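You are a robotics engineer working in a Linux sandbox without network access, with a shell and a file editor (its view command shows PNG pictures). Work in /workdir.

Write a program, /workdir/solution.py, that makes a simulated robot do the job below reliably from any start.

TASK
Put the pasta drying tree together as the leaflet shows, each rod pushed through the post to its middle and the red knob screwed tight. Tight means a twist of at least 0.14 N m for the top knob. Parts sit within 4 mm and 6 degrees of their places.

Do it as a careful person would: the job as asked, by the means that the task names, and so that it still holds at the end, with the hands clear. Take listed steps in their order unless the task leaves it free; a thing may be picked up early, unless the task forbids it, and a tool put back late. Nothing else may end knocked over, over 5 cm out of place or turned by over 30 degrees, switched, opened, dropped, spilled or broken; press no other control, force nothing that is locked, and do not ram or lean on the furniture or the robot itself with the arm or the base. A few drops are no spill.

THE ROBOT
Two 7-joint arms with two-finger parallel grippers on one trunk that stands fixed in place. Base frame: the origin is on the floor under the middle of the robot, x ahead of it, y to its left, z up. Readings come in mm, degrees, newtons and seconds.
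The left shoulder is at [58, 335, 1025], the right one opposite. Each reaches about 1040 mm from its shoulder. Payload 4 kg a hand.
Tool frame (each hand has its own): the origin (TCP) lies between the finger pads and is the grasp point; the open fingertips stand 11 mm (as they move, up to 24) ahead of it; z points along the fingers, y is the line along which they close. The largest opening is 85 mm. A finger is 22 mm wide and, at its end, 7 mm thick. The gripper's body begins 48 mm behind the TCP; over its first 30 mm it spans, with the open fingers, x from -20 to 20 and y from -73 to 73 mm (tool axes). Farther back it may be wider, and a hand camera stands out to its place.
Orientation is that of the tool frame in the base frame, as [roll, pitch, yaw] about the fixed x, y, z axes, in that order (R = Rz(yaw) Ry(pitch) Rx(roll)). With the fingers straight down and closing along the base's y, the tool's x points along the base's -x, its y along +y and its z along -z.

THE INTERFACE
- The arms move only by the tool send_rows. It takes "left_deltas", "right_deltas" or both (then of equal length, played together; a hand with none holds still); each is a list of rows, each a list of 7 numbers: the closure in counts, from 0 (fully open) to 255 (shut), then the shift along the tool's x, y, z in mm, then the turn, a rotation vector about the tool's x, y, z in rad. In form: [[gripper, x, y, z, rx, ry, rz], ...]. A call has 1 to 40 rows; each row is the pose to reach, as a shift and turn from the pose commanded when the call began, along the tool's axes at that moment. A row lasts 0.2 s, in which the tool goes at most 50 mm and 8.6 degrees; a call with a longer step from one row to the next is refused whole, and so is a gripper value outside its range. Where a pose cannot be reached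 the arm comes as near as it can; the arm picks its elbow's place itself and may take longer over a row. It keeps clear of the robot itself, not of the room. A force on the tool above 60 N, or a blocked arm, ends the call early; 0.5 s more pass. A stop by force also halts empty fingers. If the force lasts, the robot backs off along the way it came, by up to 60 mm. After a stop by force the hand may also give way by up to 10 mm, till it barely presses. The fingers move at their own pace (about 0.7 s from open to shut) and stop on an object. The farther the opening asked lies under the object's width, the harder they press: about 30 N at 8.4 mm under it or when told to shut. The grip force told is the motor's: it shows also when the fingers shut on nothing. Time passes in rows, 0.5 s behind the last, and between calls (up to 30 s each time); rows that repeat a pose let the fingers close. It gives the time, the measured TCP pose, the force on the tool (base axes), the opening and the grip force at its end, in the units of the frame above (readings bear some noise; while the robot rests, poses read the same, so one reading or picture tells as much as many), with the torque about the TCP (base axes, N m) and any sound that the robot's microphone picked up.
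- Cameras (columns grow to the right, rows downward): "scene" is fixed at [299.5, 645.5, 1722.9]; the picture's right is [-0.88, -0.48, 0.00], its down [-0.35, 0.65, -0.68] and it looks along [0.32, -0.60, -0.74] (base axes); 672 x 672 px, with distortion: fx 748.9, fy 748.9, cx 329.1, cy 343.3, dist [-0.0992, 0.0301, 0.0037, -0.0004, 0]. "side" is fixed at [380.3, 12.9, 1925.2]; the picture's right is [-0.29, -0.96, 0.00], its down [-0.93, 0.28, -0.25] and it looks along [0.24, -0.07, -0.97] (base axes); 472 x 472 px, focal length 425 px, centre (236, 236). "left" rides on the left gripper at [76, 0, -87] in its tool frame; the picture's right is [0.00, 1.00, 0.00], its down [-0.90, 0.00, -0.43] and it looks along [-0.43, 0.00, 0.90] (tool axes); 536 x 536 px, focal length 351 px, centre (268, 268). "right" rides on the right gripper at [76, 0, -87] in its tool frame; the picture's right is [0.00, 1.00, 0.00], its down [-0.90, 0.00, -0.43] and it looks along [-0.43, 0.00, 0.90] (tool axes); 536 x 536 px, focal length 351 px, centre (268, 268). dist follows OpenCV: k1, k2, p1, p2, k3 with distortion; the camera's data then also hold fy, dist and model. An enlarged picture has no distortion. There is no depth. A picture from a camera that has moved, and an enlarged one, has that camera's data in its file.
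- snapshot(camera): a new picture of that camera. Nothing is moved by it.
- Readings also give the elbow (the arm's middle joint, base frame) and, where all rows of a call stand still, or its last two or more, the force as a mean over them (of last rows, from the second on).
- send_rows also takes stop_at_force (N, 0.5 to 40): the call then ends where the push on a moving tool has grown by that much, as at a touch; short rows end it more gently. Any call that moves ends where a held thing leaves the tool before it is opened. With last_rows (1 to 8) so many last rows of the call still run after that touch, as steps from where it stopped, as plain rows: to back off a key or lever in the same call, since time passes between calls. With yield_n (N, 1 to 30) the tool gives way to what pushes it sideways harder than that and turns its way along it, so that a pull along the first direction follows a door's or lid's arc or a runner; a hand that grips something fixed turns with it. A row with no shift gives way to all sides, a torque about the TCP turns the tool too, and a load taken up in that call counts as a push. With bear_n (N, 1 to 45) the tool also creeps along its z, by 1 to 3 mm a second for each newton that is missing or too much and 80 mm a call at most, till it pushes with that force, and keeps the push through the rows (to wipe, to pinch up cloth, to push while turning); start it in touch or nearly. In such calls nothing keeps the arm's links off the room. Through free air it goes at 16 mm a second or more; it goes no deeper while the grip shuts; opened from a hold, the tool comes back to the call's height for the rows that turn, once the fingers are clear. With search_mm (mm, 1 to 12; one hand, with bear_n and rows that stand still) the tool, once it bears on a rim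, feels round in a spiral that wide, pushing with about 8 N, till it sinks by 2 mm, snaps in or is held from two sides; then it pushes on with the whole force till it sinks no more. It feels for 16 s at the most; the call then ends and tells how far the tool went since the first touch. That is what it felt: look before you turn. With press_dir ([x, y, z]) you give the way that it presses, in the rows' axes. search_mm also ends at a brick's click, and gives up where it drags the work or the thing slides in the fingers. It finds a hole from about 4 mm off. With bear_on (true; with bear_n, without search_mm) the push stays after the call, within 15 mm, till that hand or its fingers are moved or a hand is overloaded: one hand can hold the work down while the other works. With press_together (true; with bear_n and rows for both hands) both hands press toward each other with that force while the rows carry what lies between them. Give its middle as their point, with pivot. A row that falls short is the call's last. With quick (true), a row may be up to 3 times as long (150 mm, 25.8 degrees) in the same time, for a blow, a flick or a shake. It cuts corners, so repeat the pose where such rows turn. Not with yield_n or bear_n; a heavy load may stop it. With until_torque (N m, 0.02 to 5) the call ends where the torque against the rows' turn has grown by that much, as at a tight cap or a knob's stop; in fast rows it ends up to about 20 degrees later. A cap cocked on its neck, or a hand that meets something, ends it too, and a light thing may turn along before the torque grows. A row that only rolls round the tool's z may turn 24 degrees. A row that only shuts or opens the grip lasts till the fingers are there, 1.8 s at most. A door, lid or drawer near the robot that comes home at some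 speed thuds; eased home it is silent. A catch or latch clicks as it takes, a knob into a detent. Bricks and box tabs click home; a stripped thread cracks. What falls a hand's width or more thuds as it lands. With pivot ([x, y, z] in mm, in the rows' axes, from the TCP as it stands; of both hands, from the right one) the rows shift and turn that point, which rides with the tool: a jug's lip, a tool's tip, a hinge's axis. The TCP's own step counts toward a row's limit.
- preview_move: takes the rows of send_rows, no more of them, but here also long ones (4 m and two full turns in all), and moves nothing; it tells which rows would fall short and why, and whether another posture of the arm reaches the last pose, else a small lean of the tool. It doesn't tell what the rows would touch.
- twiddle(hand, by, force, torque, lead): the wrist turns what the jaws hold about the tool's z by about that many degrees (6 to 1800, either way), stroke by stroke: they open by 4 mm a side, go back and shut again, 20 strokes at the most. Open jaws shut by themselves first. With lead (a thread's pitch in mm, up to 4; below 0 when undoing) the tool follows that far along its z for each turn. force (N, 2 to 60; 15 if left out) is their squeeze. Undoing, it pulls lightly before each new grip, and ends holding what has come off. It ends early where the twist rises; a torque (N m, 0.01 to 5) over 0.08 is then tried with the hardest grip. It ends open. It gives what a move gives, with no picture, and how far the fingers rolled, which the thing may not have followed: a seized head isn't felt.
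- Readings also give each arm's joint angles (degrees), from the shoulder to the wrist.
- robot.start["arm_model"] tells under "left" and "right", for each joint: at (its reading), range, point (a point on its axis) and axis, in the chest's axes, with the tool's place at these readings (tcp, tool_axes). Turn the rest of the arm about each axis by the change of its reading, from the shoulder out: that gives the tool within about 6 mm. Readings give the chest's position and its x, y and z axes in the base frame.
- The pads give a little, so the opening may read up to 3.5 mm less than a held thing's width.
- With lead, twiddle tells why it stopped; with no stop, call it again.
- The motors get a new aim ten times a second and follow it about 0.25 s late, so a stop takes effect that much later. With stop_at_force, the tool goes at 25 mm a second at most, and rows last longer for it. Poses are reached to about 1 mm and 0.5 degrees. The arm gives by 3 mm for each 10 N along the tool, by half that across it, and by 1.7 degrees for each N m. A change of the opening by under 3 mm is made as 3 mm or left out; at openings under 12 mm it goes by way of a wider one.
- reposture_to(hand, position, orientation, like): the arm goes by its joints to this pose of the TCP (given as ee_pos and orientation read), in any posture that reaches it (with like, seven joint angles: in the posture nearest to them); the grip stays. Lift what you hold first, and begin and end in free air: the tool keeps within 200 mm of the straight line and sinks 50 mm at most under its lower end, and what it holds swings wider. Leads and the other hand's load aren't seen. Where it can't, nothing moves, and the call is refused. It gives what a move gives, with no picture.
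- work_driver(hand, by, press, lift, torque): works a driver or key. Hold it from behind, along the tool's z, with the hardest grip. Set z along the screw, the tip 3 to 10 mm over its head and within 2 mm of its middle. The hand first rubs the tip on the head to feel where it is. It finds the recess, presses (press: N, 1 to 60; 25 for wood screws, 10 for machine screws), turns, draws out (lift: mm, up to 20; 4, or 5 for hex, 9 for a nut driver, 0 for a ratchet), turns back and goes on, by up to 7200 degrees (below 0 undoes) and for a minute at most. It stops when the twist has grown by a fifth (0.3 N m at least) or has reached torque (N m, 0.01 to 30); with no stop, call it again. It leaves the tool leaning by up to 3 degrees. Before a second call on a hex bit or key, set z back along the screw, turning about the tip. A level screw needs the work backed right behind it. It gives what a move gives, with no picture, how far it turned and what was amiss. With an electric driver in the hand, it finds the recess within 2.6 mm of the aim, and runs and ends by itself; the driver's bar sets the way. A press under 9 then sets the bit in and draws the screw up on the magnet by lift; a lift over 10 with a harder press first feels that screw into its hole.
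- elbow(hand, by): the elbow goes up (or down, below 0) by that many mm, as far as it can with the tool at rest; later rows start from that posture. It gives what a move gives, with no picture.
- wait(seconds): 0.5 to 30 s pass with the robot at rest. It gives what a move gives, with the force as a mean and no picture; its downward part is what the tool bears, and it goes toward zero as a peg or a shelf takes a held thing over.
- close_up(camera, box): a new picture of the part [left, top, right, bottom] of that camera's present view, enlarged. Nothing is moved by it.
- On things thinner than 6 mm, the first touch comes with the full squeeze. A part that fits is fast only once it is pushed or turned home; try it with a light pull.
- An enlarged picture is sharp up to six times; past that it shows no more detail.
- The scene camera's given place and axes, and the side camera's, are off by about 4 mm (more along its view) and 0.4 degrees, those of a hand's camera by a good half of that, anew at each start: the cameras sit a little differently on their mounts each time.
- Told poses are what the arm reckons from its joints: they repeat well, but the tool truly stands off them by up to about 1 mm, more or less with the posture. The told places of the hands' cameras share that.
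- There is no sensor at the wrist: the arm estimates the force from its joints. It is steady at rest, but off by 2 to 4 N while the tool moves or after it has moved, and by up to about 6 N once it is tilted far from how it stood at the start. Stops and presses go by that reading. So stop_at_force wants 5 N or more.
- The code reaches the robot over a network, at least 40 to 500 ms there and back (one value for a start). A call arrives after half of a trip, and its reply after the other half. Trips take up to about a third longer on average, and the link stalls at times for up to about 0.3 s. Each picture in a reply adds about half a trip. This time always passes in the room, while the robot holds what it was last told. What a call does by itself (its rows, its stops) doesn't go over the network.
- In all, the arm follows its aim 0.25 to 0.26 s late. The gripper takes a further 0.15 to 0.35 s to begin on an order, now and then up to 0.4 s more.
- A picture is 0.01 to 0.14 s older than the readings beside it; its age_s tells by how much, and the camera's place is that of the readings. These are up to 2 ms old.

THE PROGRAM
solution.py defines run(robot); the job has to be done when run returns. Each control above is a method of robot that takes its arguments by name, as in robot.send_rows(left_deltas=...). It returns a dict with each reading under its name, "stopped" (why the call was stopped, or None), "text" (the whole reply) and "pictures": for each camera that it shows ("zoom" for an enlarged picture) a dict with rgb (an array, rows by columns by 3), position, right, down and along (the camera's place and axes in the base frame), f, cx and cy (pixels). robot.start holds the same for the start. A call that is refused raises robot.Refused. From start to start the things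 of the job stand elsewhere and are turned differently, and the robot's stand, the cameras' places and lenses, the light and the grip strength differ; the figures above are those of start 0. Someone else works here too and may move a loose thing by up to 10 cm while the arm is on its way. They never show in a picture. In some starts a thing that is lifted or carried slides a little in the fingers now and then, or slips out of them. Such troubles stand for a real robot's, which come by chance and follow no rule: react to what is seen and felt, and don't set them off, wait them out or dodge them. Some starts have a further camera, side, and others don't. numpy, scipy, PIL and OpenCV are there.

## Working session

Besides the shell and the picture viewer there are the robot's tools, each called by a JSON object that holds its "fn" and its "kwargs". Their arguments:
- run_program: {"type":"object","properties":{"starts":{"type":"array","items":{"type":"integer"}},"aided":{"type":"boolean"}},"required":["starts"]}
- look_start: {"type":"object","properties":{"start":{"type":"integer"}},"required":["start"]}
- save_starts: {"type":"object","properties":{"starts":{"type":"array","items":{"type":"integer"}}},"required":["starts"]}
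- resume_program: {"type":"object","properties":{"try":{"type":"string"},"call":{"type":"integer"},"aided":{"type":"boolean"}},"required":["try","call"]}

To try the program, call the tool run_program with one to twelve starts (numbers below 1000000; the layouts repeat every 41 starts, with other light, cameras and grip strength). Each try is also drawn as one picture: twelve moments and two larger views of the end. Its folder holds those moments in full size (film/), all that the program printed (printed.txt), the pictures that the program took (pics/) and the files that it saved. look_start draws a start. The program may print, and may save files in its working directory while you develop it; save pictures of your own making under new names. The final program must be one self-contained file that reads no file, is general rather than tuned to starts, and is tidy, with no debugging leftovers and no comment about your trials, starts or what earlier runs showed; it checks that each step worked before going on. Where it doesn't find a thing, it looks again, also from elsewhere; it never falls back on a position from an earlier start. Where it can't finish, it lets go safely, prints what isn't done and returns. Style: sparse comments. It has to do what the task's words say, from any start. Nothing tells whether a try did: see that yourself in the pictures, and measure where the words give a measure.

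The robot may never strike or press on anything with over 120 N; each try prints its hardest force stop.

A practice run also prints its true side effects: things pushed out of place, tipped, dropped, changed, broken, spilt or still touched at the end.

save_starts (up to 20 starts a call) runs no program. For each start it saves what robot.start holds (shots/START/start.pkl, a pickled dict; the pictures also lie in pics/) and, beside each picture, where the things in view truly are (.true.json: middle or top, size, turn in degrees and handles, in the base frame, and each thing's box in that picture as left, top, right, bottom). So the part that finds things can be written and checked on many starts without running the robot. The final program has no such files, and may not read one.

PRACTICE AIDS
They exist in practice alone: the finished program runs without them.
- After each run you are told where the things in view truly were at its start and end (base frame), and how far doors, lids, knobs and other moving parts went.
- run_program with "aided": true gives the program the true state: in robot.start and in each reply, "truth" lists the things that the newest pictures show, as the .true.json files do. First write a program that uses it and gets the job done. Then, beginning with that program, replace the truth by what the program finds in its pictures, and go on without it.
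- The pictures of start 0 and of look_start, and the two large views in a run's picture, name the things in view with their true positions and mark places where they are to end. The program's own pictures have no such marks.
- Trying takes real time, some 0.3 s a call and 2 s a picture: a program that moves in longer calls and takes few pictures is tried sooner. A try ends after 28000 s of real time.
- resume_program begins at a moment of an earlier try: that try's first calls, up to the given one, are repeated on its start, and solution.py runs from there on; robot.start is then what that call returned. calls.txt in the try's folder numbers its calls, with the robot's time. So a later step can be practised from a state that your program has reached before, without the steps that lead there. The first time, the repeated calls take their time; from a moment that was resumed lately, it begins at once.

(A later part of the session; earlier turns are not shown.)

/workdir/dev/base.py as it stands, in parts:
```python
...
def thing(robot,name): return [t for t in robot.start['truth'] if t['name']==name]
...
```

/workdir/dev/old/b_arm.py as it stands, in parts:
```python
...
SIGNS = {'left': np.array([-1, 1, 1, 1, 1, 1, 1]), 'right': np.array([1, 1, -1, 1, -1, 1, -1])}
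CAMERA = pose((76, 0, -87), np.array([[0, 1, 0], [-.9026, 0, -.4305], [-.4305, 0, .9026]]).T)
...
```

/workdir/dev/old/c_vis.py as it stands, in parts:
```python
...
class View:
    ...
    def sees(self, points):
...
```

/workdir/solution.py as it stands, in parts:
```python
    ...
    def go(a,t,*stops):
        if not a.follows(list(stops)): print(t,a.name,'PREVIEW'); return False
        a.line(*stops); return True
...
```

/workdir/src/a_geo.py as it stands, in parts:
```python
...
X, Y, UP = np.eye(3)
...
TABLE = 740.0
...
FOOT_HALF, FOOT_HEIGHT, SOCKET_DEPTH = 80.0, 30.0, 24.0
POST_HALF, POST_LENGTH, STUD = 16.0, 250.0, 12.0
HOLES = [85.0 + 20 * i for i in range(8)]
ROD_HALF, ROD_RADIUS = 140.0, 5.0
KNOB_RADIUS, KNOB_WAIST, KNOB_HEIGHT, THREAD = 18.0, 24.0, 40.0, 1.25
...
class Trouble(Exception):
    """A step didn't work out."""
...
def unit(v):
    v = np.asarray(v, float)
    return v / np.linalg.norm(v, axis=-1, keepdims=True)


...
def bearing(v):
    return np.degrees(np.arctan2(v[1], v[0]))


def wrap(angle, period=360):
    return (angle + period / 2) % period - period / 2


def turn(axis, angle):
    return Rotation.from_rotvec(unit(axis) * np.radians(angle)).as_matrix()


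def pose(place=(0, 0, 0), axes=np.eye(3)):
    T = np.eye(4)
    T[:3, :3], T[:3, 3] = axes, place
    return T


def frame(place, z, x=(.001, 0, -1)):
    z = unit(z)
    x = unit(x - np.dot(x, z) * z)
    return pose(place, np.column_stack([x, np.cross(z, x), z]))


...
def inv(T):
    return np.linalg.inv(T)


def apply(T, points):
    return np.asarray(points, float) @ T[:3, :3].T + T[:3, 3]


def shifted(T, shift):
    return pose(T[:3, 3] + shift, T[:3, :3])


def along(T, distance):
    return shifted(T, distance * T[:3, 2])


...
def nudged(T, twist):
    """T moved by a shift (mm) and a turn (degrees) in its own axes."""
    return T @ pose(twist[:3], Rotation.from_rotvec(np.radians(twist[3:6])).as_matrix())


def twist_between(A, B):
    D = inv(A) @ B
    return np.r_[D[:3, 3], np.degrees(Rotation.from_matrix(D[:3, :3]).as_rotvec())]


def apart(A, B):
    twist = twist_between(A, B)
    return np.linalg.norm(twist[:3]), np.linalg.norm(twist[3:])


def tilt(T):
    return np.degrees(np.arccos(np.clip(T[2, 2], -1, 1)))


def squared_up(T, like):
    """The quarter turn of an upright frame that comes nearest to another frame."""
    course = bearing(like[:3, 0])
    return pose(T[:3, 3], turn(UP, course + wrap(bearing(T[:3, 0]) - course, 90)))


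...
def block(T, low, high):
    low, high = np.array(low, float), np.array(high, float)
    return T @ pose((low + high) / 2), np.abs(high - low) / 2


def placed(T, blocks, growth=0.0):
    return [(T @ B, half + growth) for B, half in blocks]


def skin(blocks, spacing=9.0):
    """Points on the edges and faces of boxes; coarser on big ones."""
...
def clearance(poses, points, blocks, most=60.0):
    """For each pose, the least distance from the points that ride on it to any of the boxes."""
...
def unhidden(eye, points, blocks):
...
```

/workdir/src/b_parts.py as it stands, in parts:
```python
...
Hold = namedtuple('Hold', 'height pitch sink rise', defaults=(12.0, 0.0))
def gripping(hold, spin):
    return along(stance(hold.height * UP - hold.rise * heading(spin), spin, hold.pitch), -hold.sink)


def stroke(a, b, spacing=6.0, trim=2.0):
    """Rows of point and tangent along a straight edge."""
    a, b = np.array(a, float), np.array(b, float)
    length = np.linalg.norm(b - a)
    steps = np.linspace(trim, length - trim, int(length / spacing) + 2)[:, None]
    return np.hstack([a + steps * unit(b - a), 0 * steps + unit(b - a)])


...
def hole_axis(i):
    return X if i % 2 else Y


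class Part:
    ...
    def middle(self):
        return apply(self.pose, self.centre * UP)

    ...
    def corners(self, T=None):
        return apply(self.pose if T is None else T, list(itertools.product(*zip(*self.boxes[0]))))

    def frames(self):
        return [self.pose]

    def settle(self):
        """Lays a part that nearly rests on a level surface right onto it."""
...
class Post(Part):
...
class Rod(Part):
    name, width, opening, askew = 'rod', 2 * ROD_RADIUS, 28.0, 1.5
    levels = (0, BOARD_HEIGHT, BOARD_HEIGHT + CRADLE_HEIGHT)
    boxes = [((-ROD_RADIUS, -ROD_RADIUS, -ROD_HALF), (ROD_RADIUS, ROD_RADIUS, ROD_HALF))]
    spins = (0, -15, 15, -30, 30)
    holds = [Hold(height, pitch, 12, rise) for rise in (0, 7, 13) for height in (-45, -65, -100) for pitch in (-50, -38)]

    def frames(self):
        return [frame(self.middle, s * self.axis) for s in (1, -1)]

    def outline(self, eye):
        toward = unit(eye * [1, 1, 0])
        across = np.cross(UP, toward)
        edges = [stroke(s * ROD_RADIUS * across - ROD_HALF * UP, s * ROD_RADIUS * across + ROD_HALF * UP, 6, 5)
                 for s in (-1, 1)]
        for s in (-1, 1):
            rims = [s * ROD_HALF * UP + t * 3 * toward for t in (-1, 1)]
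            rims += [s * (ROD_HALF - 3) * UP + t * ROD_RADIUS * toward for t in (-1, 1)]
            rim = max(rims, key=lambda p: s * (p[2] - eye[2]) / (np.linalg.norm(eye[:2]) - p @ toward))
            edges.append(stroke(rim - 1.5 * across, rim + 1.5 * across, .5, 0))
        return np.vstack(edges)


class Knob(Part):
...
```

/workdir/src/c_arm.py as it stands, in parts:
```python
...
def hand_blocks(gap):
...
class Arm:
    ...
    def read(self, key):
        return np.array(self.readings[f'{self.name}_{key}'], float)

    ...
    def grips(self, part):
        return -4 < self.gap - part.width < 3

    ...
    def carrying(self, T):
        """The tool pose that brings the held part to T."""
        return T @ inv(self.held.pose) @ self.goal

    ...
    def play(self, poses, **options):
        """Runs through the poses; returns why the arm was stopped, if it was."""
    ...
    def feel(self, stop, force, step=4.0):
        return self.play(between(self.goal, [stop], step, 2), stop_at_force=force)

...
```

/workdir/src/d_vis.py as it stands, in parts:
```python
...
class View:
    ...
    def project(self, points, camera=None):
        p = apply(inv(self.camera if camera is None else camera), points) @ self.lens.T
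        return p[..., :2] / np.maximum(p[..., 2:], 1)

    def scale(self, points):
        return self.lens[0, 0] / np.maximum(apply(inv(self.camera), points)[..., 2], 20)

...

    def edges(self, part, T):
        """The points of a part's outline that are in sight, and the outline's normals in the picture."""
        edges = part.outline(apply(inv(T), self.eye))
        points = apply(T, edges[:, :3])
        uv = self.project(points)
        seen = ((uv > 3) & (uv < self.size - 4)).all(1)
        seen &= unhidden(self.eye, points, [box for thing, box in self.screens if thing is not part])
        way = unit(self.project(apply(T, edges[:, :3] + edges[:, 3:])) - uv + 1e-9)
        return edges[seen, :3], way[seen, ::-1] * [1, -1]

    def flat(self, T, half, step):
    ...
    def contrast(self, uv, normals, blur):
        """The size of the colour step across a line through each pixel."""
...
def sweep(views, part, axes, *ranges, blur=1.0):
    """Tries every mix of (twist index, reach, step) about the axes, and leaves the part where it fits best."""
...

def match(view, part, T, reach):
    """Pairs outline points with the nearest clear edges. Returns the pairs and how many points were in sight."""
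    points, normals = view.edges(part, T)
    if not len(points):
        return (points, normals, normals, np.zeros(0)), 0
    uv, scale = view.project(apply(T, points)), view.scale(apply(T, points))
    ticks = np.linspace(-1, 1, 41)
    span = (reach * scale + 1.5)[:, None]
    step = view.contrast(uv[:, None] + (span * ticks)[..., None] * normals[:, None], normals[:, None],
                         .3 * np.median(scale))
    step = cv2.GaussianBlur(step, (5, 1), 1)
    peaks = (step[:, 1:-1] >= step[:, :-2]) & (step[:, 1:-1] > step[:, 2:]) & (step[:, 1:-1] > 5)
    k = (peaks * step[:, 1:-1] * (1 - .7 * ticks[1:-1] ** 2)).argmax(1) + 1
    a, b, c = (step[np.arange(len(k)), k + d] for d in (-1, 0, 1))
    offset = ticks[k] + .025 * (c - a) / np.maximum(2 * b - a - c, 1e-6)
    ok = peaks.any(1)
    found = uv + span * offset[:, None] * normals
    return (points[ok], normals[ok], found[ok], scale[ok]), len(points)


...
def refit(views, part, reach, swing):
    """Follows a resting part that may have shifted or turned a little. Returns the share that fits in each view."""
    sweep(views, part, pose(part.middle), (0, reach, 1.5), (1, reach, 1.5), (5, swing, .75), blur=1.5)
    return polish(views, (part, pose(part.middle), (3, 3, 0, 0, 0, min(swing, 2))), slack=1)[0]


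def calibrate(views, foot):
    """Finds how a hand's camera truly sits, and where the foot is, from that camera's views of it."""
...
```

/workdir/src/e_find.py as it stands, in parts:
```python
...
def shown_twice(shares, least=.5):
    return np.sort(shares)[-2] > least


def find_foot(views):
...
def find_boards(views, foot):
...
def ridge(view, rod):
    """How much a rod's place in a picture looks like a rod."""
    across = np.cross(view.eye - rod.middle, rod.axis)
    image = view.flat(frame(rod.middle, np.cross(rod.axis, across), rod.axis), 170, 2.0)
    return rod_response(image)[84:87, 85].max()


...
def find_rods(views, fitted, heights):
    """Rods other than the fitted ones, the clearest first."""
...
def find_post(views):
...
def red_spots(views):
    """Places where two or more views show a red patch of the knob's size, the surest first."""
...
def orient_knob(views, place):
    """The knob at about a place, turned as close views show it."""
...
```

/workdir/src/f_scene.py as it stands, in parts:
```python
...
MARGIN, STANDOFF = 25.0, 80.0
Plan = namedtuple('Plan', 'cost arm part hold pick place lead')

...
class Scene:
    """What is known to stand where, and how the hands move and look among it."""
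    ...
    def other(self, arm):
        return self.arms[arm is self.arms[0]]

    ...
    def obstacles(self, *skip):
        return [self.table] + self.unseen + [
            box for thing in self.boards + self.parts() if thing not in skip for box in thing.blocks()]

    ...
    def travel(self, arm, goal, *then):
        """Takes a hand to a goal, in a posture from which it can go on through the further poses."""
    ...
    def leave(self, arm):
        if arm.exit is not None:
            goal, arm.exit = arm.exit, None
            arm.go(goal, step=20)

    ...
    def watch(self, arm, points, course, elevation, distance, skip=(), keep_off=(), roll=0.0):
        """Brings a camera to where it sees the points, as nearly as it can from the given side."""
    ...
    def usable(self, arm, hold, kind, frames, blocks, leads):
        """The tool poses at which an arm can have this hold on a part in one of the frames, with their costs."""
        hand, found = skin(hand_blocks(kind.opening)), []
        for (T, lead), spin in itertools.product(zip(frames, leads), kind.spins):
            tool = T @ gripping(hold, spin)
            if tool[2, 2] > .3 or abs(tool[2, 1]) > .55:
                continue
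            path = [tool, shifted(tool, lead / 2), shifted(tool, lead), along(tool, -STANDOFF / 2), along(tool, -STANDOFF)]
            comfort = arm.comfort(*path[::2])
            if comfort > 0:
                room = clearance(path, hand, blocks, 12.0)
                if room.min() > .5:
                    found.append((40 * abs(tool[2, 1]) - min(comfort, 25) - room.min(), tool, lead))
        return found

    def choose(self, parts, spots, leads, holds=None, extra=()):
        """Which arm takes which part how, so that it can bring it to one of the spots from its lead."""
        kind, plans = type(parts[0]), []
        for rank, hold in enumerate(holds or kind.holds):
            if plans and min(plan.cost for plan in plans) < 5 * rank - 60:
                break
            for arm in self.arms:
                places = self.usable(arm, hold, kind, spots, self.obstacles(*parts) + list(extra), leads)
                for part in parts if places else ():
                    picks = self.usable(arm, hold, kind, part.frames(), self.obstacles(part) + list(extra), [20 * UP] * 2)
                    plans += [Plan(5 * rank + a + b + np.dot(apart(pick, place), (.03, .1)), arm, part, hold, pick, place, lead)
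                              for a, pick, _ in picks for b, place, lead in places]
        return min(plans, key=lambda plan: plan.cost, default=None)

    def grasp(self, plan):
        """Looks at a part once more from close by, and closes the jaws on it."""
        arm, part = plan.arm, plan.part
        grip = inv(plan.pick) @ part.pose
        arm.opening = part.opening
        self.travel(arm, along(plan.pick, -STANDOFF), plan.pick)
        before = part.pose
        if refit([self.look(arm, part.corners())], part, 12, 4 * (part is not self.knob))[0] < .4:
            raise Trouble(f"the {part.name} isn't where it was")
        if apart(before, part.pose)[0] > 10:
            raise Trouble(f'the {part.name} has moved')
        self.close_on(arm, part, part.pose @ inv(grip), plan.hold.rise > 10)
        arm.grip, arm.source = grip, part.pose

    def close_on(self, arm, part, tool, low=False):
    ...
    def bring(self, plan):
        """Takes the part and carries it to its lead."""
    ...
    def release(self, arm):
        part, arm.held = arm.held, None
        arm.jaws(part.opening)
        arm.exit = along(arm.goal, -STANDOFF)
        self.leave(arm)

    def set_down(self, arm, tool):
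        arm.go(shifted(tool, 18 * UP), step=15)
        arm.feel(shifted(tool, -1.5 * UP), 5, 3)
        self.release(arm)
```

```bash
cd /workdir && python3 - <<'E'
p='src/f_scene.py'; s=open(p).read()
s=s.replace("'cost arm part hold pick place lead'","'cost arm part hold grip pick place lead'")
s=s.replace("found.append((40 * abs(tool[2, 1]) - min(comfort, 25) - room.min(), tool, lead))","found.append((40 * abs(tool[2, 1]) - min(comfort, 25) - room.min(), inv(tool) @ T, tool, lead))")
s=s.replace('''                    plans += [Plan(5 * rank + a + b + np.dot(apart(pick, place), (.03, .1)), arm, part, hold, pick, place, lead)
                              for a, pick, _ in picks for b, place, lead in places]''','''                    plans += [Plan(5 * rank + a + b + np.dot(apart(pick, place), (.03, .1)),
                                   arm, part, hold, grip, pick, place, lead)
                              for a, grip, pick, _ in picks for b, _, place, lead in places]''')
s=s.replace("        grip = inv(plan.pick) @ part.pose\n        arm.opening","        part.pose = before = plan.pick @ plan.grip\n        arm.opening").replace("        before = part.pose\n","")
s=s.replace("part.pose @ inv(grip), plan.hold.rise > 10)\n        arm.grip, arm.source = grip, part.pose","part.pose @ inv(plan.grip), plan.hold.rise > 10)\n        arm.source = part.pose")
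open(p,'w').write(s)
p='src/d_vis.py'; s=open(p).read()
s=s.replace('''    def edges(self, part, T):
        """The points of a part's outline that are in sight, and the outline's normals in the picture."""
        edges = part.outline(apply(inv(T), self.eye))
        points = apply(T, edges[:, :3])
        uv = self.project(points)
        seen = ((uv > 3) & (uv < self.size - 4)).all(1)
        seen &= unhidden(self.eye, points, [box for thing, box in self.screens if thing is not part])
        way = unit(self.project(apply(T, edges[:, :3] + edges[:, 3:])) - uv + 1e-9)
        return edges[seen, :3], way[seen, ::-1] * [1, -1]
''','''    def sees(self, part, points):
        uv = self.project(points)
        return ((uv > 3) & (uv < self.size - 4)).all(1) & unhidden(
            self.eye, points, [box for thing, box in self.screens if thing is not part])

    def normals(self, T, edges):
        way = self.project(apply(T, edges[:, :3] + edges[:, 3:])) - self.project(apply(T, edges[:, :3]))
        return unit(way + 1e-9)[:, ::-1] * [1, -1]

    def edges(self, part, T):
        """The points of a part's outline that are in sight, and the outline's normals in the picture."""
        edges = part.outline(apply(inv(T), self.eye))
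        edges = edges[self.sees(part, apply(T, edges[:, :3]))]
        return edges[:, :3], self.normals(T, edges)
''')
s=s.replace('''def match(view''','''def slide(views, rod, reach):
    """Moves a rod along itself to where its sides are seen to end. Returns how clearly they do."""
    steps = np.arange(-reach, reach + .1, .5)
    score = -.001 * np.abs(steps)
    for view, end in itertools.product(views, (-1, 1)):
        outline = rod.outline(apply(inv(rod.pose), view.eye))
        tip = outline[(end * outline[:, 2] > 0) & (outline[:, 5] == 0)]
        across = ROD_RADIUS * tip[0, 3:]
        inner, outer = (np.vstack([stroke(s * across + end * (ROD_HALF + a) * UP, s * across + end * (ROD_HALF + b) * UP, 2, 0)
                                   for s in (-1, 1)]) for a, b in ((-16, -4), (2, 14)))
        for edges, weight in ((tip, .7), (inner, 1), (outer, -1)):
            points = apply(rod.pose, edges[:, :3]) + steps[:, None, None] * rod.axis
            step = view.contrast(view.project(points), view.normals(rod.pose, edges), .7 * np.median(view.scale(points)))
            seen = view.sees(rod, points.reshape(-1, 3)).reshape(step.shape)
            score += weight * ((step / (step + 15) - .4) * seen).mean(1)
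    if score.max() > .35:
        rod.pose = along(rod.pose, steps[score.argmax()])
    return score.max()


def match(view''')
open(p,'w').write(s)
E
cat > src/g_job.py <<'E'
# ---------------------------------------------------------------- the job

ENTRY = ROD_HALF + POST_HALF
CENTRED = 1.8
TWIST = 0.3


class Job(Scene):
    def __init__(self, robot):
        super().__init__(robot)
        self.standing = False
        self.offsets = []
        self.calibrated = []

    def hole(self, i):
        return self.post.pose @ frame(HOLES[i] * UP, hole_axis(i))

    def seat(self):
        return shifted(self.foot.pose, -SOCKET_DEPTH * UP)

    def top(self):
        return apply(self.post.pose if self.standing else self.seat(), POST_LENGTH * UP)

    def straighten(self):
        """Takes the post to stand upright in the foot, with its rods in it."""
        self.post.pose = self.seat()
        for i, rod in enumerate(self.fitted):
            rod.pose = along(self.hole(i), self.offsets[i])

    def follow_post(self):
        self.foot.pose = squared_up(pose(np.r_[self.post.pose[:2, 3], self.foot.middle[2]], self.post.pose[:3, :3]),
                                    self.post.pose)

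    def knob_is_on(self):
        return bool(self.standing and self.knob and tilt(self.knob.pose) < 15
                    and np.linalg.norm(self.knob.pose[:3, 3] - self.top() - 4 * UP) < 9)

    def nearer_arm(self, place):
        return min(self.arms, key=lambda arm: np.linalg.norm(place - arm.shoulder))

    # Looking round

    def pictures(self, sights):
        views = []
        for arm, place, course, elevation, distance in sights:
            try:
                self.watch(arm, np.array([place]), course, elevation, distance, self.parts() + self.boards)
                views.append(self.look(arm, things=[self.post] + self.fitted if self.standing else []))
            except NoWay:
                continue
        return views

    def lookouts(self):
        """Rounds of views: over each board, then round the foot, then far out."""
        centre = self.foot.middle if self.foot else np.array([700, 0, TABLE + FOOT_HEIGHT])
        places = [centre + 260 * arm.side * Y for arm in self.arms]
        if len(self.boards) == 2:
            places = sorted((.85 * board.middle + .15 * centre + 20 * UP for board in self.boards), key=lambda p: -p[1])
        yield [(arm, place, course * arm.side, elevation, 490) for arm, place in zip(self.arms, places)
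               for course, elevation in ((0, 72), (-50, 57))]
        yield [(arm, centre + 60 * arm.side * Y, course * arm.side, elevation, 440) for arm in self.arms
               for course, elevation in ((-70, 50), (-20, 60))]
        yield [(arm, place + 280 * arm.side * Y + 40 * X, course * arm.side, 58, 520)
               for arm, place in zip(self.arms, places) for course in (35, -5)]

    def prepare(self):
        """Finds the foot and the boards, and sets both cameras right by the foot."""
        views = []
        for arm in self.arms:
            self.travel(arm, nudged(arm.goal, (0, 0, 0, 0, 0, -arm.read('joint angles')[6] * SIGNS[arm.name][6])))
        for sights in self.lookouts():
            views += self.pictures(sights)
            self.foot = find_foot(views)
            if self.foot:
                break
        else:
            raise Trouble("the foot isn't to be seen")
        self.boards = find_boards(views, self.foot)
        behind = max([self.foot.middle[0] + 200] + [board.corners()[:, 0].max() + 20 for board in self.boards])
        leaflet = block(pose(self.foot.middle * Y), (behind, -330, 0), (behind + 300, 330, TABLE + 290))
        self.unseen = self.unseen[:1] + [leaflet]
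        for arm in self.arms:
            views = []
            for course, elevation, distance, roll in ((-65, 48, 320, 0), (-25, 68, 320, -80), (-15, 55, 270, 0)):
                self.watch(arm, self.foot.corners()[1::2], course * arm.side, elevation, distance, [self.foot],
                           roll=roll * arm.side)
                views.append(self.look(arm, self.foot.corners()))
            calibrate(views, self.foot)
        self.survey()
        self.unseen = [leaflet]

    def survey(self, rounds=1):
        """Finds anew where everything is, from more and more sides while something is missing."""
        views = []
        for n, sights in enumerate(self.lookouts(), 1):
            views += self.pictures(sights)
            if n >= rounds and len(views) > 1 and self.identify(views):
                return

    def identify(self, views):
        if not shown_twice(refit(views, self.foot, 6, 3), .55):
            foot = find_foot(views)
            if not foot:
                return False
            self.foot.pose = squared_up(foot.pose, self.foot.pose)
        boards = find_boards(views, self.foot)
        self.boards = boards if len(boards) >= len(self.boards) else self.boards
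        if self.standing:
            self.straighten()
            self.notice_rod(views)
        elif not self.notice_post(views):
            self.post = find_post(views)
        wanted = 8 - len(self.fitted)
        heights = [TABLE + 29] + [TABLE + 100] * (len(views) > 4 and self.standing)
        self.loose = find_rods(views, self.fitted, heights)[:wanted] if wanted else []
        for part in self.loose + [self.post] * bool(self.post and not self.standing):
            part.settle()
        self.locate_knob(views)
        return self.post and self.knob and len(self.loose) == wanted

    def notice_post(self, views):
        """Whether the post stands in the foot, and which way round."""
        fits = []
        for quarter in (0, 90):
            post = Post(nudged(self.seat(), (0, 0, 0, 0, 0, quarter)))
            for view in views:
                view.screens = [(thing, box) for thing, box in view.screens if thing is not self.post]
            sweep(views, post, post.pose, (0, 4, 1), (1, 4, 1), (2, 6, 1))
            shares = polish(views, (post, post.pose, (1.5, 1.5, 2, .5, .5, 1)), slack=1)[0]
            if np.sort(shares)[-min(len(views), 2)] > .55 and abs(post.pose[2, 3] - self.seat()[2, 3]) < 3.5:
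                fits.append((shares.sum(), post))
        if fits:
            self.post, self.standing = max(fits, key=lambda fit: fit[0])[1], True
            self.follow_post()
            self.straighten()
        return self.standing

    def notice_rod(self, views):
        """Takes note of a rod that was left part way in the next hole."""
        if len(self.fitted) < 8:
            hole = self.hole(len(self.fitted))
            rod = Rod(hole)
            if slide(views, rod, ENTRY) > .8 and shown_twice(
                    polish(views, (rod, hole, (1, 1, 2, 1, 1, 0)), slack=1)[0]) and shown_twice(
                    [ridge(view, rod) for view in views], .5):
                self.fitted.append(rod)
                self.offsets.append((rod.middle - hole[:3, 3]) @ hole[:3, 2])

    def locate_knob(self, views):
        spots = [place for place in red_spots(views)
                 if place[2] < TABLE + 75 or np.linalg.norm((place - self.foot.middle)[:2]) < 60]
        if self.knob and any(np.linalg.norm(place - self.knob.middle) < 9 for place in spots):
            return
        self.knob, tried = None, []
        for place in spots:
            if len(tried) < 3 and not self.knob and all(np.linalg.norm(place - old) > 25 for old in tried):
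                tried.append(place)
                self.knob = self.examine_knob(place)

    def examine_knob(self, place):
        points = Knob(pose(place - Knob.centre * UP)).corners()
        near, views = self.nearer_arm(place), []
        for arm, swing in ((near, 45), (near, -45), (near, 0), (self.other(near), 0)):
            try:
                self.watch(arm, points, bearing(place - arm.shoulder) + swing, 38, 270, self.boards)
            except NoWay:
                continue
            views.append(self.look(arm, points))
            knob = orient_knob(views, place) if len(views) > 2 else None
            if knob:
                knob.settle()
                return knob
        return None

    # Handling

    def plan_for(self, kind, spots, leads, extra=()):
        """A plan for a part of this kind. One that can't be taken as it lies is first laid out anew."""
        for _ in range(4):
            parts = [part for part in [self.post, self.knob] + self.loose if isinstance(part, kind)]
            if not parts:
                raise Trouble(f'no {kind.name} is to be seen')
            plan = self.choose(parts, spots, leads, extra=extra)
            if plan:
                return plan
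            self.lay_out(parts[0], spots, leads, extra)
        raise Trouble(f"the {kind.name} can't be taken the right way")

    def rests(self, part):
        """Frames in which a part can rest in a free place on a board."""
        things = [box for board in self.boards for box in board.blocks()[1:]]
        things += [box for thing in self.parts() if thing is not part for box in thing.blocks()]
        knob = isinstance(part, Knob)
        places = []
        for board, x, y in itertools.product(self.boards, (-110, -50, 0, 110) if knob else (0,), (-95, -80, 0, 80)):
            place, way = apply(board.pose, (x, y, 0)), board.pose[:3, 0] * np.sign(board.pose[0, 0])
            room = clearance([frame(place + part.width / 2 * UP - part.centre * way, way)],
                             skin(part.blocks(pose())), things)[0]
            if room > 12:
                places.append((min(room, 40) + min(np.linalg.norm(place - self.foot.middle), 200) - place[0] / 3,
                               place, way))
        places = sorted(places, key=lambda place: -place[0])[:2]
        if knob:
            yield from (pose(place) for _, place, _ in places)
        for (_, place, way), swing in itertools.product(places, (180, 150, -150, 120, -120, 0, 30, -30) if knob else (0,)):
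            axis = turn(UP, swing) @ way
            yield frame(place + part.width / 2 * UP - part.centre * axis, axis)

    def lay_out(self, part, spots, leads, extra):
        for rest in self.rests(part):
            plan = self.choose([part], [rest], [40 * UP])
            if plan and self.choose([type(part)(rest)], spots, leads, extra=extra):
                self.bring(plan)
                self.set_down(plan.arm, plan.place)
                self.knob = None if part is self.knob else self.knob
                return self.survey()
        raise Trouble(f'the {part.name} lies out of reach')

    def attend(self, plan, points, elevation, distance, skip):
        """Has the other hand's camera watch from the side."""
        helper, across = self.other(plan.arm), plan.place[:3, 1]
        course = bearing(across * np.sign(across @ (points.mean(0) - helper.shoulder)))
        self.watch(helper, points, course, elevation, distance, skip, placed(plan.place, plan.arm.hand()))

    def gauge(self, arm, base, points):
        """Measures the held part and what it goes into together, through both cameras."""
        part = arm.held
        if base is self.post:
            self.straighten()
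        views = [self.look(self.other(arm), points), self.look(arm, points)]
        pads = apply(inv(part.pose), along(arm.pose, 12)[:3, 3])[2]
        jaws = frame(apply(part.pose, pads * UP), part.axis, np.cross(arm.pose[:3, 1], part.axis))
        sweep(views, base, base.pose, (0, 9, 1), (1, 9, 1), (5, 3, 1), blur=1.3)
        if isinstance(part, Rod):
            sweep(views[:1], part, jaws, (0, 10, 1), (4, 14, .4), blur=1.3)
            slide(views[:1], part, 40)
        else:
            sweep(views[:1], part, jaws, (0, 12, 1.5), (2, 18, 1.5), (4, 14, .7) if part is self.post else (4, 36, 4),
                  blur=1.3)
        wobble = 2 if part is self.knob else .4
        shares = polish(views, (base, base.pose, (2, 2, .5, .4, .4, 1) if base is self.post else (2, 2, .3, 0, 0, 1)),
                        (part, jaws, (3, .4, 3, wobble, 4, .6)), slack=1)
        if shares[:, 0].min() < .4:
            raise Trouble(f"the {(base, part)[shares[:, 0].argmin()].name} isn't where it should be")
        arm.grip = inv(arm.pose) @ part.pose
        if base is self.post:
            self.follow_post()

    def inspect(self, arm, points):
        """A picture of the standing tree, with the post fitted to it."""
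        self.straighten()
        view = self.look(arm, points)
        sweep([view], self.post, frame(self.post.middle, UP, view.eye - self.post.middle), (1, 9, .7))
        if polish([view], (self.post, self.post.pose, (1.5, 1.5, .5, .3, .3, 1)))[0, 0] < .4:
            raise Trouble("the post isn't where it should be")
        self.follow_post()
        return view

    # The steps

    def ready_knob(self):
        """Sees to it that the knob can still be taken, right way up, once the rods stand over it."""
        tree = [block(self.seat(), -reach + low * UP, reach + high * UP) for reach, low, high in (
            (POST_HALF * (X + Y), 0, POST_LENGTH), (ROD_HALF * X + ROD_RADIUS * Y, HOLES[0] - 5, HOLES[-1] + 5),
            (ROD_HALF * Y + ROD_RADIUS * X, HOLES[0] - 5, HOLES[-1] + 5))]
        if not self.knob_is_on():
            self.plan_for(Knob, [pose(self.top() + 7 * UP)], [35 * UP], tree)

    def stand_post(self):
        if self.standing:
            return
        plan = self.plan_for(Post, [self.seat()], [(SOCKET_DEPTH + 35) * UP])
        arm, post = plan.arm, plan.part
        self.bring(plan)
        points = np.vstack([self.foot.corners()[1::2], apply(post.pose, [0 * UP, 90 * UP])])
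        self.attend(plan, points, 32, 320, [self.foot, post])
        for attempt in range(5):
            self.gauge(arm, self.foot, points)
            seat = squared_up(self.seat(), post.pose)
            above = arm.carrying(shifted(seat, (SOCKET_DEPTH + 4) * UP))
            arm.go(above, step=10)
            if attempt:
                arm.feel(arm.carrying(shifted(seat, -3 * UP)), 8, 2)
                if post.pose[2, 3] < seat[2, 3] + 3:
                    break
                arm.go(above, step=10)
        else:
            raise Trouble("the post doesn't go into the foot")
        self.release(arm)
        if not self.notice_post([self.look(self.other(arm), post.corners(), [self.foot])]):
            raise Trouble("the post doesn't stand in the foot")

    def thread_rod(self, i):
        self.straighten()
        ways = Rod(self.hole(i)).frames()
        plan = self.plan_for(Rod, ways, [-(ENTRY + 35) * way[:3, 2] for way in ways])
        arm, rod = plan.arm, plan.part
        self.bring(plan)
        near_hole = apply(self.post.pose, np.clip(HOLES[i] + np.array([-50, 0, 50]), 30, POST_LENGTH)[:, None] * UP)
        self.attend(plan, np.vstack([near_hole, apply(rod.pose, [s * ROD_HALF * UP for s in (-1, .5, 1)]),
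                                     apply(plan.place @ plan.grip, [s * ROD_HALF * UP for s in (-1, 1)])]),
                    22, 370, [self.post, rod])
        for _ in range(9):
            self.gauge(arm, self.post, np.vstack([near_hole, rod.corners()]))
            hole = self.hole(i)
            hole = frame(hole[:3, 3], hole[:3, 2] * np.sign(hole[:3, 2] @ rod.axis), rod.pose[:3, 0])
            short = (hole[:3, 3] - rod.middle) @ hole[:3, 2]
            if abs(short) < 1:
                break
            if short < ENTRY - 6:
                arm.feel(arm.carrying(hole), 8, 5)
            elif short < ENTRY + 4:
                arm.go(arm.carrying(along(hole, -ENTRY - 25)), step=10)
            else:
                arm.go(arm.carrying(along(hole, -ENTRY - 5)), step=12)
                if arm.feel(arm.carrying(along(hole, 14 - ENTRY)), 6, 2):
                    arm.go(arm.carrying(along(hole, -ENTRY - 25)), step=10)
        else:
            raise Trouble(f"rod {i + 1} doesn't go through the post")
        self.loose.remove(rod)
        self.fitted.append(rod)
        self.offsets.append(0.0)
        self.release(arm)
        self.measure_rods(self.other(arm), [i])

    def measure_rods(self, arm, indices):
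        view = self.inspect(arm, np.vstack([Rod(self.hole(i)).corners() for i in indices]))
        for i in indices:
            rod, hole = self.fitted[i], self.hole(i)
            rod.pose = hole
            sweep([view], rod, hole, (0, 2, .5), (4, 2, .25))
            if slide([view], rod, 50 + abs(self.offsets[i])) < .35 or polish(
                    [view], (rod, rod.pose, (.5, .2, 2, .2, .5, 0)))[0, 0] < .4:
                raise Trouble(f"rod {i + 1} isn't to be seen in the post")
            self.offsets[i] = (rod.middle - hole[:3, 3]) @ hole[:3, 2]

    def review_rods(self, indices):
        """Measures parallel rods from the side."""
        points = np.vstack([self.fitted[i].corners() for i in indices])
        across = np.cross(self.fitted[indices[0]].axis, UP)
        course = bearing(across * np.sign(across[0]))
        arm = self.arms[int(course > 0)]
        self.watch(arm, points, course, 20, 370, [self.post] + self.fitted)
        self.measure_rods(arm, indices)

    def centre_rod(self, i):
        for _ in range(4):
            if abs(self.offsets[i]) < CENTRED:
                return
            self.straighten()
            rod, plans = self.fitted[i], []
            for way in rod.frames():
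                shift = self.hole(i)[:3, 3] - rod.middle
                for hold, arm in itertools.product(Rod.pushes, self.arms):
                    plans += [Plan(cost, arm, rod, hold, grip, tool, shifted(tool, shift), shift) for cost, grip, tool, _
                              in self.usable(arm, hold, Rod, [way], self.obstacles(rod), [shift])]
            if not plans:
                break
            plan = min(plans, key=lambda plan: plan.cost - plan.hold.height / 10)
            plan.arm.opening = rod.opening
            self.travel(plan.arm, along(plan.pick, -STANDOFF), plan.pick, plan.place)
            self.close_on(plan.arm, rod, plan.pick)
            plan.arm.source = None
            plan.arm.feel(plan.place, 10, 3)
            self.release(plan.arm)
            self.review_rods([i])
        raise Trouble(f"rod {i + 1} can't be brought to its middle")

    def fit_rod(self, i):
        if len(self.fitted) == i:
            self.thread_rod(i)
        self.centre_rod(i)

    def check_rods(self):
        for first in (0, 1):
            self.review_rods(range(first, 8, 2))
        for i in range(8):
            self.centre_rod(i)

    def around_top(self):
        return self.top() + list(itertools.product((-22, 22), (-22, 22), (-35, 70)))

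    def place_knob(self):
        self.straighten()
        plan = self.plan_for(Knob, [pose(self.top() + 7 * UP)], [35 * UP])
        arm, knob = plan.arm, plan.part
        self.bring(plan)
        self.attend(plan, self.around_top(), 14, 270, [self.post, knob] + self.fitted)
        for attempt in range(5):
            self.gauge(arm, self.post, self.around_top())
            seat = frame(self.top(), self.post.axis, knob.pose[:3, 0])
            above = arm.carrying(along(seat, STUD + 4))
            arm.go(above, step=10)
            if attempt:
                arm.feel(arm.carrying(along(seat, 5)), 5, 1)
                if knob.pose[2, 3] < seat[2, 3] + STUD - 2.5:
                    break
                arm.go(above, step=10)
        else:
            raise Trouble("the knob doesn't go onto the stud")
        self.release(arm)
        self.knob_gap(self.other(arm))

    def knob_gap(self, arm):
        """How far the knob stands over the post."""
        view = self.inspect(arm, self.around_top())
        self.knob.pose = frame(self.top() + 4 * UP, self.post.axis)
        sweep([view], self.knob, self.knob.pose, (2, 10, .5))
        if polish([view], (self.knob, self.knob.pose, (.4, .4, 3, 2, 2, 0)))[0, 0] < .5 or not self.knob_is_on():
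            self.knob = None
            raise Trouble("the knob isn't on the stud")
        return (self.knob.pose[:3, 3] - self.top()) @ self.post.axis

    def widest_stroke(self):
        """The arm that can turn the knob farthest in one go, and the courses between which it can."""
        hand, blocks, strokes = skin(hand_blocks(Knob.opening)), self.obstacles(self.knob), []
        courses = np.arange(120, -121, -10)
        for arm, hold in itertools.product(self.arms, Knob.holds[:2]):
            tools = [pose(self.top()) @ gripping(hold, course) for course in courses]
            comfort = np.array([arm.comfort(T) for T in tools]) * (clearance(tools, hand, blocks) > 3)
            for a, b in itertools.combinations(range(len(courses)), 2):
                if b - a < 11 and comfort[a:b + 1].min() > 5:
                    ease = min(comfort[a:b + 1].min(), 25) - abs(courses[[a, b]].mean() + 25 * arm.side) / 5
                    strokes.append((courses[a] - courses[b] + ease + hold.pitch, arm, hold, courses[a], courses[b]))
        if not strokes:
            raise Trouble("the knob can't be turned")
        return max(strokes, key=lambda stroke: stroke[0])[1:]

    def screw_knob(self):
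        arm, hold, first, last = self.widest_stroke()
        helper = self.other(arm)

        def tools(start, end, step, gap):
            courses = np.linspace(start, end, int(abs(start - end) / step) + 2)
            return [pose(self.top() + gap * UP) @ gripping(hold, course) for course in courses]
        swept = [box for T in tools(first, last, 30, 4) for box in placed(T, hand_blocks(Knob.opening))]
        self.watch(helper, self.around_top(), last - 50 if arm.side < 0 else first + 50, 14, 300,
                   [self.post, self.knob] + self.fitted, swept)
        gap = self.knob_gap(helper)
        arm.opening = Knob.opening
        arc = tools(first, last, 15, gap)
        self.travel(arm, along(arc[0], -STANDOFF), *arc)
        arm.go(along(arc[0], -35))
        arm.exit = along(arm.goal, 35 - STANDOFF)
        if arm.feel(arc[0], 8):
            raise Trouble('the hand met something on its way to the knob')
        course, stalls = first, 0
        for n in range(60):
            arm.jaws(0)
            if not arm.grips(self.knob):
                raise Trouble("the knob isn't between the fingers")
            stopped = arm.play(tools(first, last, 7 if gap > 1 else 3, gap)[1:], until_torque=TWIST)
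            course = first + wrap(bearing(arm.pose[:3, 2]) - first)
            arm.jaws(Knob.opening - 4)
            arm.exit = along(arm.goal, -STANDOFF)
            gap = max(gap - THREAD * (first - course) / 360, 0)
            if stopped or n % 8 == 5:
                gap = self.knob_gap(helper)
            stalls = stalls + 1 if stopped and gap < .9 else 0
            if stalls == 2:
                return self.leave(arm)
            arm.play(tools(course, first, 8, gap)[1:])
        raise Trouble("the knob doesn't come tight")

    def fit_knob(self):
        if not self.knob_is_on():
            self.place_knob()
        self.screw_knob()

    def clear_hands(self):
        for arm in self.arms:
            self.travel(arm, arm.rest)

    def let_go(self):
        """Puts down what a hand still holds and takes the hands out of the work."""
        for arm in self.arms:
            part = arm.held
            if part and not arm.grips(part):
                arm.held = None
                self.knob = None if part is self.knob else self.knob
                self.loose = [rod for rod in self.loose if rod is not part]
            if arm.held and arm.source is not None:
                self.leave(arm)
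                self.travel(arm, shifted(arm.source @ inv(arm.grip), 40 * UP))
                self.set_down(arm, arm.source @ inv(arm.grip))
            elif arm.held:
                self.release(arm)
            elif arm.opening == 0:
                arm.jaws((part or Knob).opening)
            self.leave(arm)


def run(robot):
    job = Job(robot)
    steps = [('find the parts', job.prepare), ('get the knob ready', job.ready_knob), ('stand the post', job.stand_post)]
    steps += [(f'fit rod {i + 1}', partial(job.fit_rod, i)) for i in range(8)]
    steps += [('screw the knob on', job.fit_knob), ('check the rods', job.check_rods), ('clear the hands', job.clear_hands)]
    for n, (name, step) in enumerate(steps):
        for attempt in range(7):
            try:
                if attempt:
                    job.let_go()
                if attempt and n:
                    job.survey(1 + attempt // 3)
                step()
                break
            except (Trouble, robot.Refused) as trouble:
                print(f'{name}: {trouble}')
        else:
            try:
                job.let_go()
                job.clear_hands()
            except (Trouble, robot.Refused) as trouble:
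                print(trouble)
            print('Not done:', ', '.join(name for name, _ in steps[n:]))
            return
    print('The tree is put together.')
E
python3 - <<'E'
p='/workdir/src/b_parts.py'; s=open(p).read()
s=s.replace("for pitch in (-50, -38)]\n","for pitch in (-50, -38)]\n    pushes = [Hold(-45, -50), Hold(-80, -50), Hold(-115, -50), Hold(-125, -78), Hold(70, -50), Hold(10, -50)]\n")
open(p,'w').write(s)
E
cat > dev/debug.py <<'E'


# ---- dev hooks
import time as _t, traceback as _tb, json as _json
np.set_printoptions(precision=1, suppress=True, linewidth=200)
_LOG = open('log.txt', 'w')
_TRUTH = {}
_N = [0]
def log(*a):
    print(*a, file=_LOG, flush=True)
def _draw(v, parts, tag):
    im = v.rgb[..., ::-1].astype(np.uint8).copy()
    for part in parts:
        if part is not None:
            p, n = v.edges(part, part.pose)
            for u in v.project(apply(part.pose, p)):
                cv2.circle(im, tuple((u * 16).astype(int).tolist()), 12, (0, 255, 0), -1, cv2.LINE_AA, 4)
    _N[0] += 1
    cv2.imwrite(f'v{_N[0]:03d}_{tag}.jpg', im)
def _err(part):
    name, c = {Foot: ('marble foot', -15), Post: ('drilled post', 131), Rod: ('drying rod', 0), Knob: ('top knob', 20)}[type(part)]
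    ts = _TRUTH.get(name)
    if not ts: return ''
    return min((apply(part.pose, c * UP) - t['centre'] for t in ts), key=np.linalg.norm)
class _Spy:
    def __init__(s, r): s.r = r; s.start = r.start; s.Refused = r.Refused; s.calls = 0; s.time = 0
    def __getattr__(s, k):
        f = getattr(s.r, k)
        def g(**kw):
            s.calls += 1
            try: rep = f(**kw)
            except s.Refused as e:
                log('  REFUSED', k, e); raise
            s.time = rep.get('time', s.time)
            if rep.get('truth'):
                _TRUTH.clear()
                for t in rep['truth']: _TRUTH.setdefault(t['name'], []).append(t)
            if k == 'preview_move':
                if 'fall short' in rep['text']: log('  preview', s.calls, rep['text'][:200].replace('\n', ' '))
            else:
                extra = [l for l in rep['text'].split('\n') if l and not l.startswith(('time', 'left_', 'right_', 'chest', 'left joints', 'right joints'))] if k not in ('snapshot', 'close_up') else []
                h = kw.get('hand') or ('left' if 'left_deltas' in kw else 'right')
                if extra or k == 'reposture_to' or 'until_torque' in kw or 'stop_at_force' in kw:
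                    log(f'  {s.calls} {k[:4]} {h[0]}', rep.get(h + '_ee_pos'), 'F', rep.get(h + '_wrist_force'), 'M', rep.get(h + '_ft_torque'), rep.get(h + '_finger_gap'), np.round(rep.get(h + '_joint angles', [])).astype(int), ' '.join(extra)[:160])
            return rep
        return g
_views = []
def _wrap(cls, name, after=None):
    f = getattr(cls, name)
    def g(self, *a, **k):
        t0 = _t.process_time(); n = len(_views)
        try: r = f(self, *a, **k)
        except Trouble as e:
            log(f'!! {name} call {self.robot.calls} t={self.robot.time}: {e}')
            if after and name in ('gauge', 'grasp', 'measure_rods', 'knob_gap'): after(self, None, _views[n:], *a)
            raise
        except Exception:
            log(_tb.format_exc()); raise
        log(f'{name} call {self.robot.calls} t={self.robot.time} cpu {_t.process_time() - t0:.1f}', after(self, r, _views[n:], *a) if after else '')
        return r
    setattr(cls, name, g)
_look = Scene.look
def look(self, *a, **k):
    v = _look(self, *a, **k); _views.append(v)
    if len(_views) > 30: _views[-31] = None
    return v
Scene.look = look
_pol = polish
_SH = [None]
def polish(*a, **k):
    _SH[0] = r = _pol(*a, **k); return r
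def _sh(): return np.round(100 * _SH[0]).astype(int).tolist()
def _gauge(self, r, vs, arm, base, pts):
    for v in vs: _draw(v, [base, arm.held], 'gauge')
    return f'{_sh()} base {_err(base)} held {_err(arm.held)} grip {twist_between(self._grip, arm.grip)} basetilt {tilt(base.pose):.1f}'
def _grasp(self, r, vs, plan):
    self._grip = plan.grip
    for v in vs: _draw(v, [plan.part], 'grasp')
    return f'{_sh()} {_err(plan.part)} gap {plan.arm.gap}'
def _plan(self, p, vs, *a):
    return p and f'{p.arm.name} {p.hold} cost {p.cost:.0f} at {p.part.middle} pick {bearing(p.pick[:3,2]):.0f}/{np.degrees(-np.arcsin(p.pick[2,2])):.0f} place {bearing(p.place[:3,2]):.0f}/{np.degrees(-np.arcsin(p.place[2,2])):.0f} roll {np.degrees(np.arcsin(p.place[2,1])):.0f}'
def _ident(self, r, vs, views):
    for v in views: _draw(v, self.parts() + self.boards, 'survey')
    for v in vs: _draw(v, [self.knob], 'knob')
    return f'{bool(r)} foot {self.foot.middle} {bearing(self.foot.pose[:3,0]):.0f} post {self.post and self.post.middle} standing {self.standing} loose {len(self.loose)} odd {[r.middle for r in self.loose if abs(r.middle[2]-769)>.1]} fitted {len(self.fitted)} knob {self.knob and (self.knob.middle, round(tilt(self.knob.pose)), _err(self.knob))}'
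def _meas(self, r, vs, arm, idx):
    for v in vs: _draw(v, [self.post] + [self.fitted[i] for i in idx], 'rods')
    return f'{_sh()} {np.array(self.offsets)} {[_err(self.fitted[i]) for i in idx]}'
def _gap(self, r, vs, arm):
    for v in vs: _draw(v, [self.post, self.knob], 'gap')
    return f'{_sh()} {r} {[(t["centre"], t["yaw"]) for t in _TRUTH.get("top knob", []) + _TRUTH.get("drilled post", [])]}'
def _watch(self, r, vs, arm, pts, course, *a):
    z = (arm.pose @ CAMERA)[:3, 2]
    return f'{arm.name} wanted {course:.0f} got {bearing(z):.0f}/{-np.degrees(np.arcsin(z[2])) - 11:.0f} q {np.round(arm.read("joint angles")).astype(int)}'
_wrap(Job, 'gauge', _gauge); _wrap(Scene, 'grasp', _grasp); _wrap(Job, 'plan_for', _plan); _wrap(Job, 'identify', _ident)
_wrap(Job, 'measure_rods', _meas); _wrap(Job, 'knob_gap', _gap); _wrap(Scene, 'watch', _watch)
_wrap(Job, 'widest_stroke', lambda s, r, v: (r[0].name, *r[1:]))
for _n in ('prepare', 'stand_post', 'thread_rod', 'place_knob', 'screw_knob', 'lay_out', 'let_go', 'check_rods'): _wrap(Job, _n)
for _n in ('make_way', 'draw_back', 'unwind'): _wrap(Scene, _n, lambda s, r, v, arm, *a: f'{arm.name} {r}')
_run = run
def run(robot):
    spy = _Spy(robot); _run(spy); print('time', spy.time, 'calls', spy.calls, 'cpu', round(_t.process_time()))
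E
cat > dev/build.sh <<'E'
#!/bin/bash
cd /workdir
python3 - "$@" <<'P'
import glob,sys
s='\n\n'.join(open(f).read() for f in sorted(glob.glob('src/[a-z]_*.py')))
for extra in sys.argv[1:]: s+=open(f'dev/{extra}.py').read()
compile(s,'solution.py','exec'); open('solution.py','w').write(s); print(len(s.split('\n')),'lines')
P
E
chmod +x dev/build.sh && dev/build.sh debug
```

```text
1797 lines
```

{"fn": "run_program", "kwargs": {"starts": [3], "aided": true}}

```text
start 3: the program ran to its end; ended at 1199 s after 724 calls; force stops 0; side effects: none; picture: runs/023_start3/film.png
truly, at the start (base frame, mm): marble foot middle [711.0, 64.0, 755.0], turned -81.0 degrees; drilled post middle [734.0, 250.0, 766.0], turned -86.0 degrees; drying rod middle [719.0, 453.0, 769.0], turned -86.0 degrees; drying rod middle [722.0, 408.0, 769.0], turned -86.0 degrees; drying rod middle [725.0, 363.0, 769.0], turned -86.0 degrees; drying rod middle [728.0, 318.0, 769.0], turned -86.0 degrees; drying rod middle [760.0, -375.0, 769.0], turned -86.0 degrees; drying rod middle [757.0, -330.0, 769.0], turned -86.0 degrees; drying rod middle [754.0, -285.0, 769.0], turned -86.0 degrees; drying rod middle [751.0, -241.0, 769.0], turned -86.0 degrees; top knob middle [718.0, -164.0, 770.0], turned 93.0 degrees; post board middle [726.0, 348.0, 755.0], turned -86.0 degrees
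truly, at the end (base frame, mm): marble foot middle [768.0, 184.0, 755.0], turned -67.0 degrees; drilled post middle [768.0, 184.0, 877.0], turned -157.0 degrees; drying rod middle [767.0, 185.0, 930.0], turned -158.0 degrees; drying rod middle [767.0, 184.0, 950.0], turned -68.0 degrees; drying rod middle [862.0, 322.0, 755.0], turned 105.0 degrees; drying rod middle [727.0, 280.0, 847.0], turned -157.0 degrees; drying rod middle [760.0, -375.0, 769.0], turned -86.0 degrees; drying rod middle [762.0, 182.0, 910.0], turned -68.0 degrees; drying rod middle [763.0, 182.0, 870.0], turned -68.0 degrees; drying rod middle [763.0, 182.0, 830.0], turned -68.0 degrees; top knob middle [718.0, -164.0, 770.0], turned 93.0 degrees; post board middle [738.0, 406.0, 755.0], turned -76.0 degrees
fit rod 6: the post isn't where it should be
fit rod 6: the rod slipped out of the left hand
fit rod 6: rod 6 isn't to be seen in the post
fit rod 6: rod 6 can't be brought to its middle
fit rod 6: rod 6 can't be brought to its middle
fit rod 6: rod 6 can't be brought to its middle
fit rod 8: the rod lies out of reach
fit rod 8: the rod lies out of reach
fit rod 8: the rod lies out of reach
fit rod 8: the rod lies out of reach
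fit rod 8: the rod lies out of reach
fit rod 8: the rod lies out of reach
fit rod 8: the rod lies out of reach
Not done: fit rod 8, screw the knob on, check the rods, clear the hands
time 1198.8 calls 724 cpu 454
```

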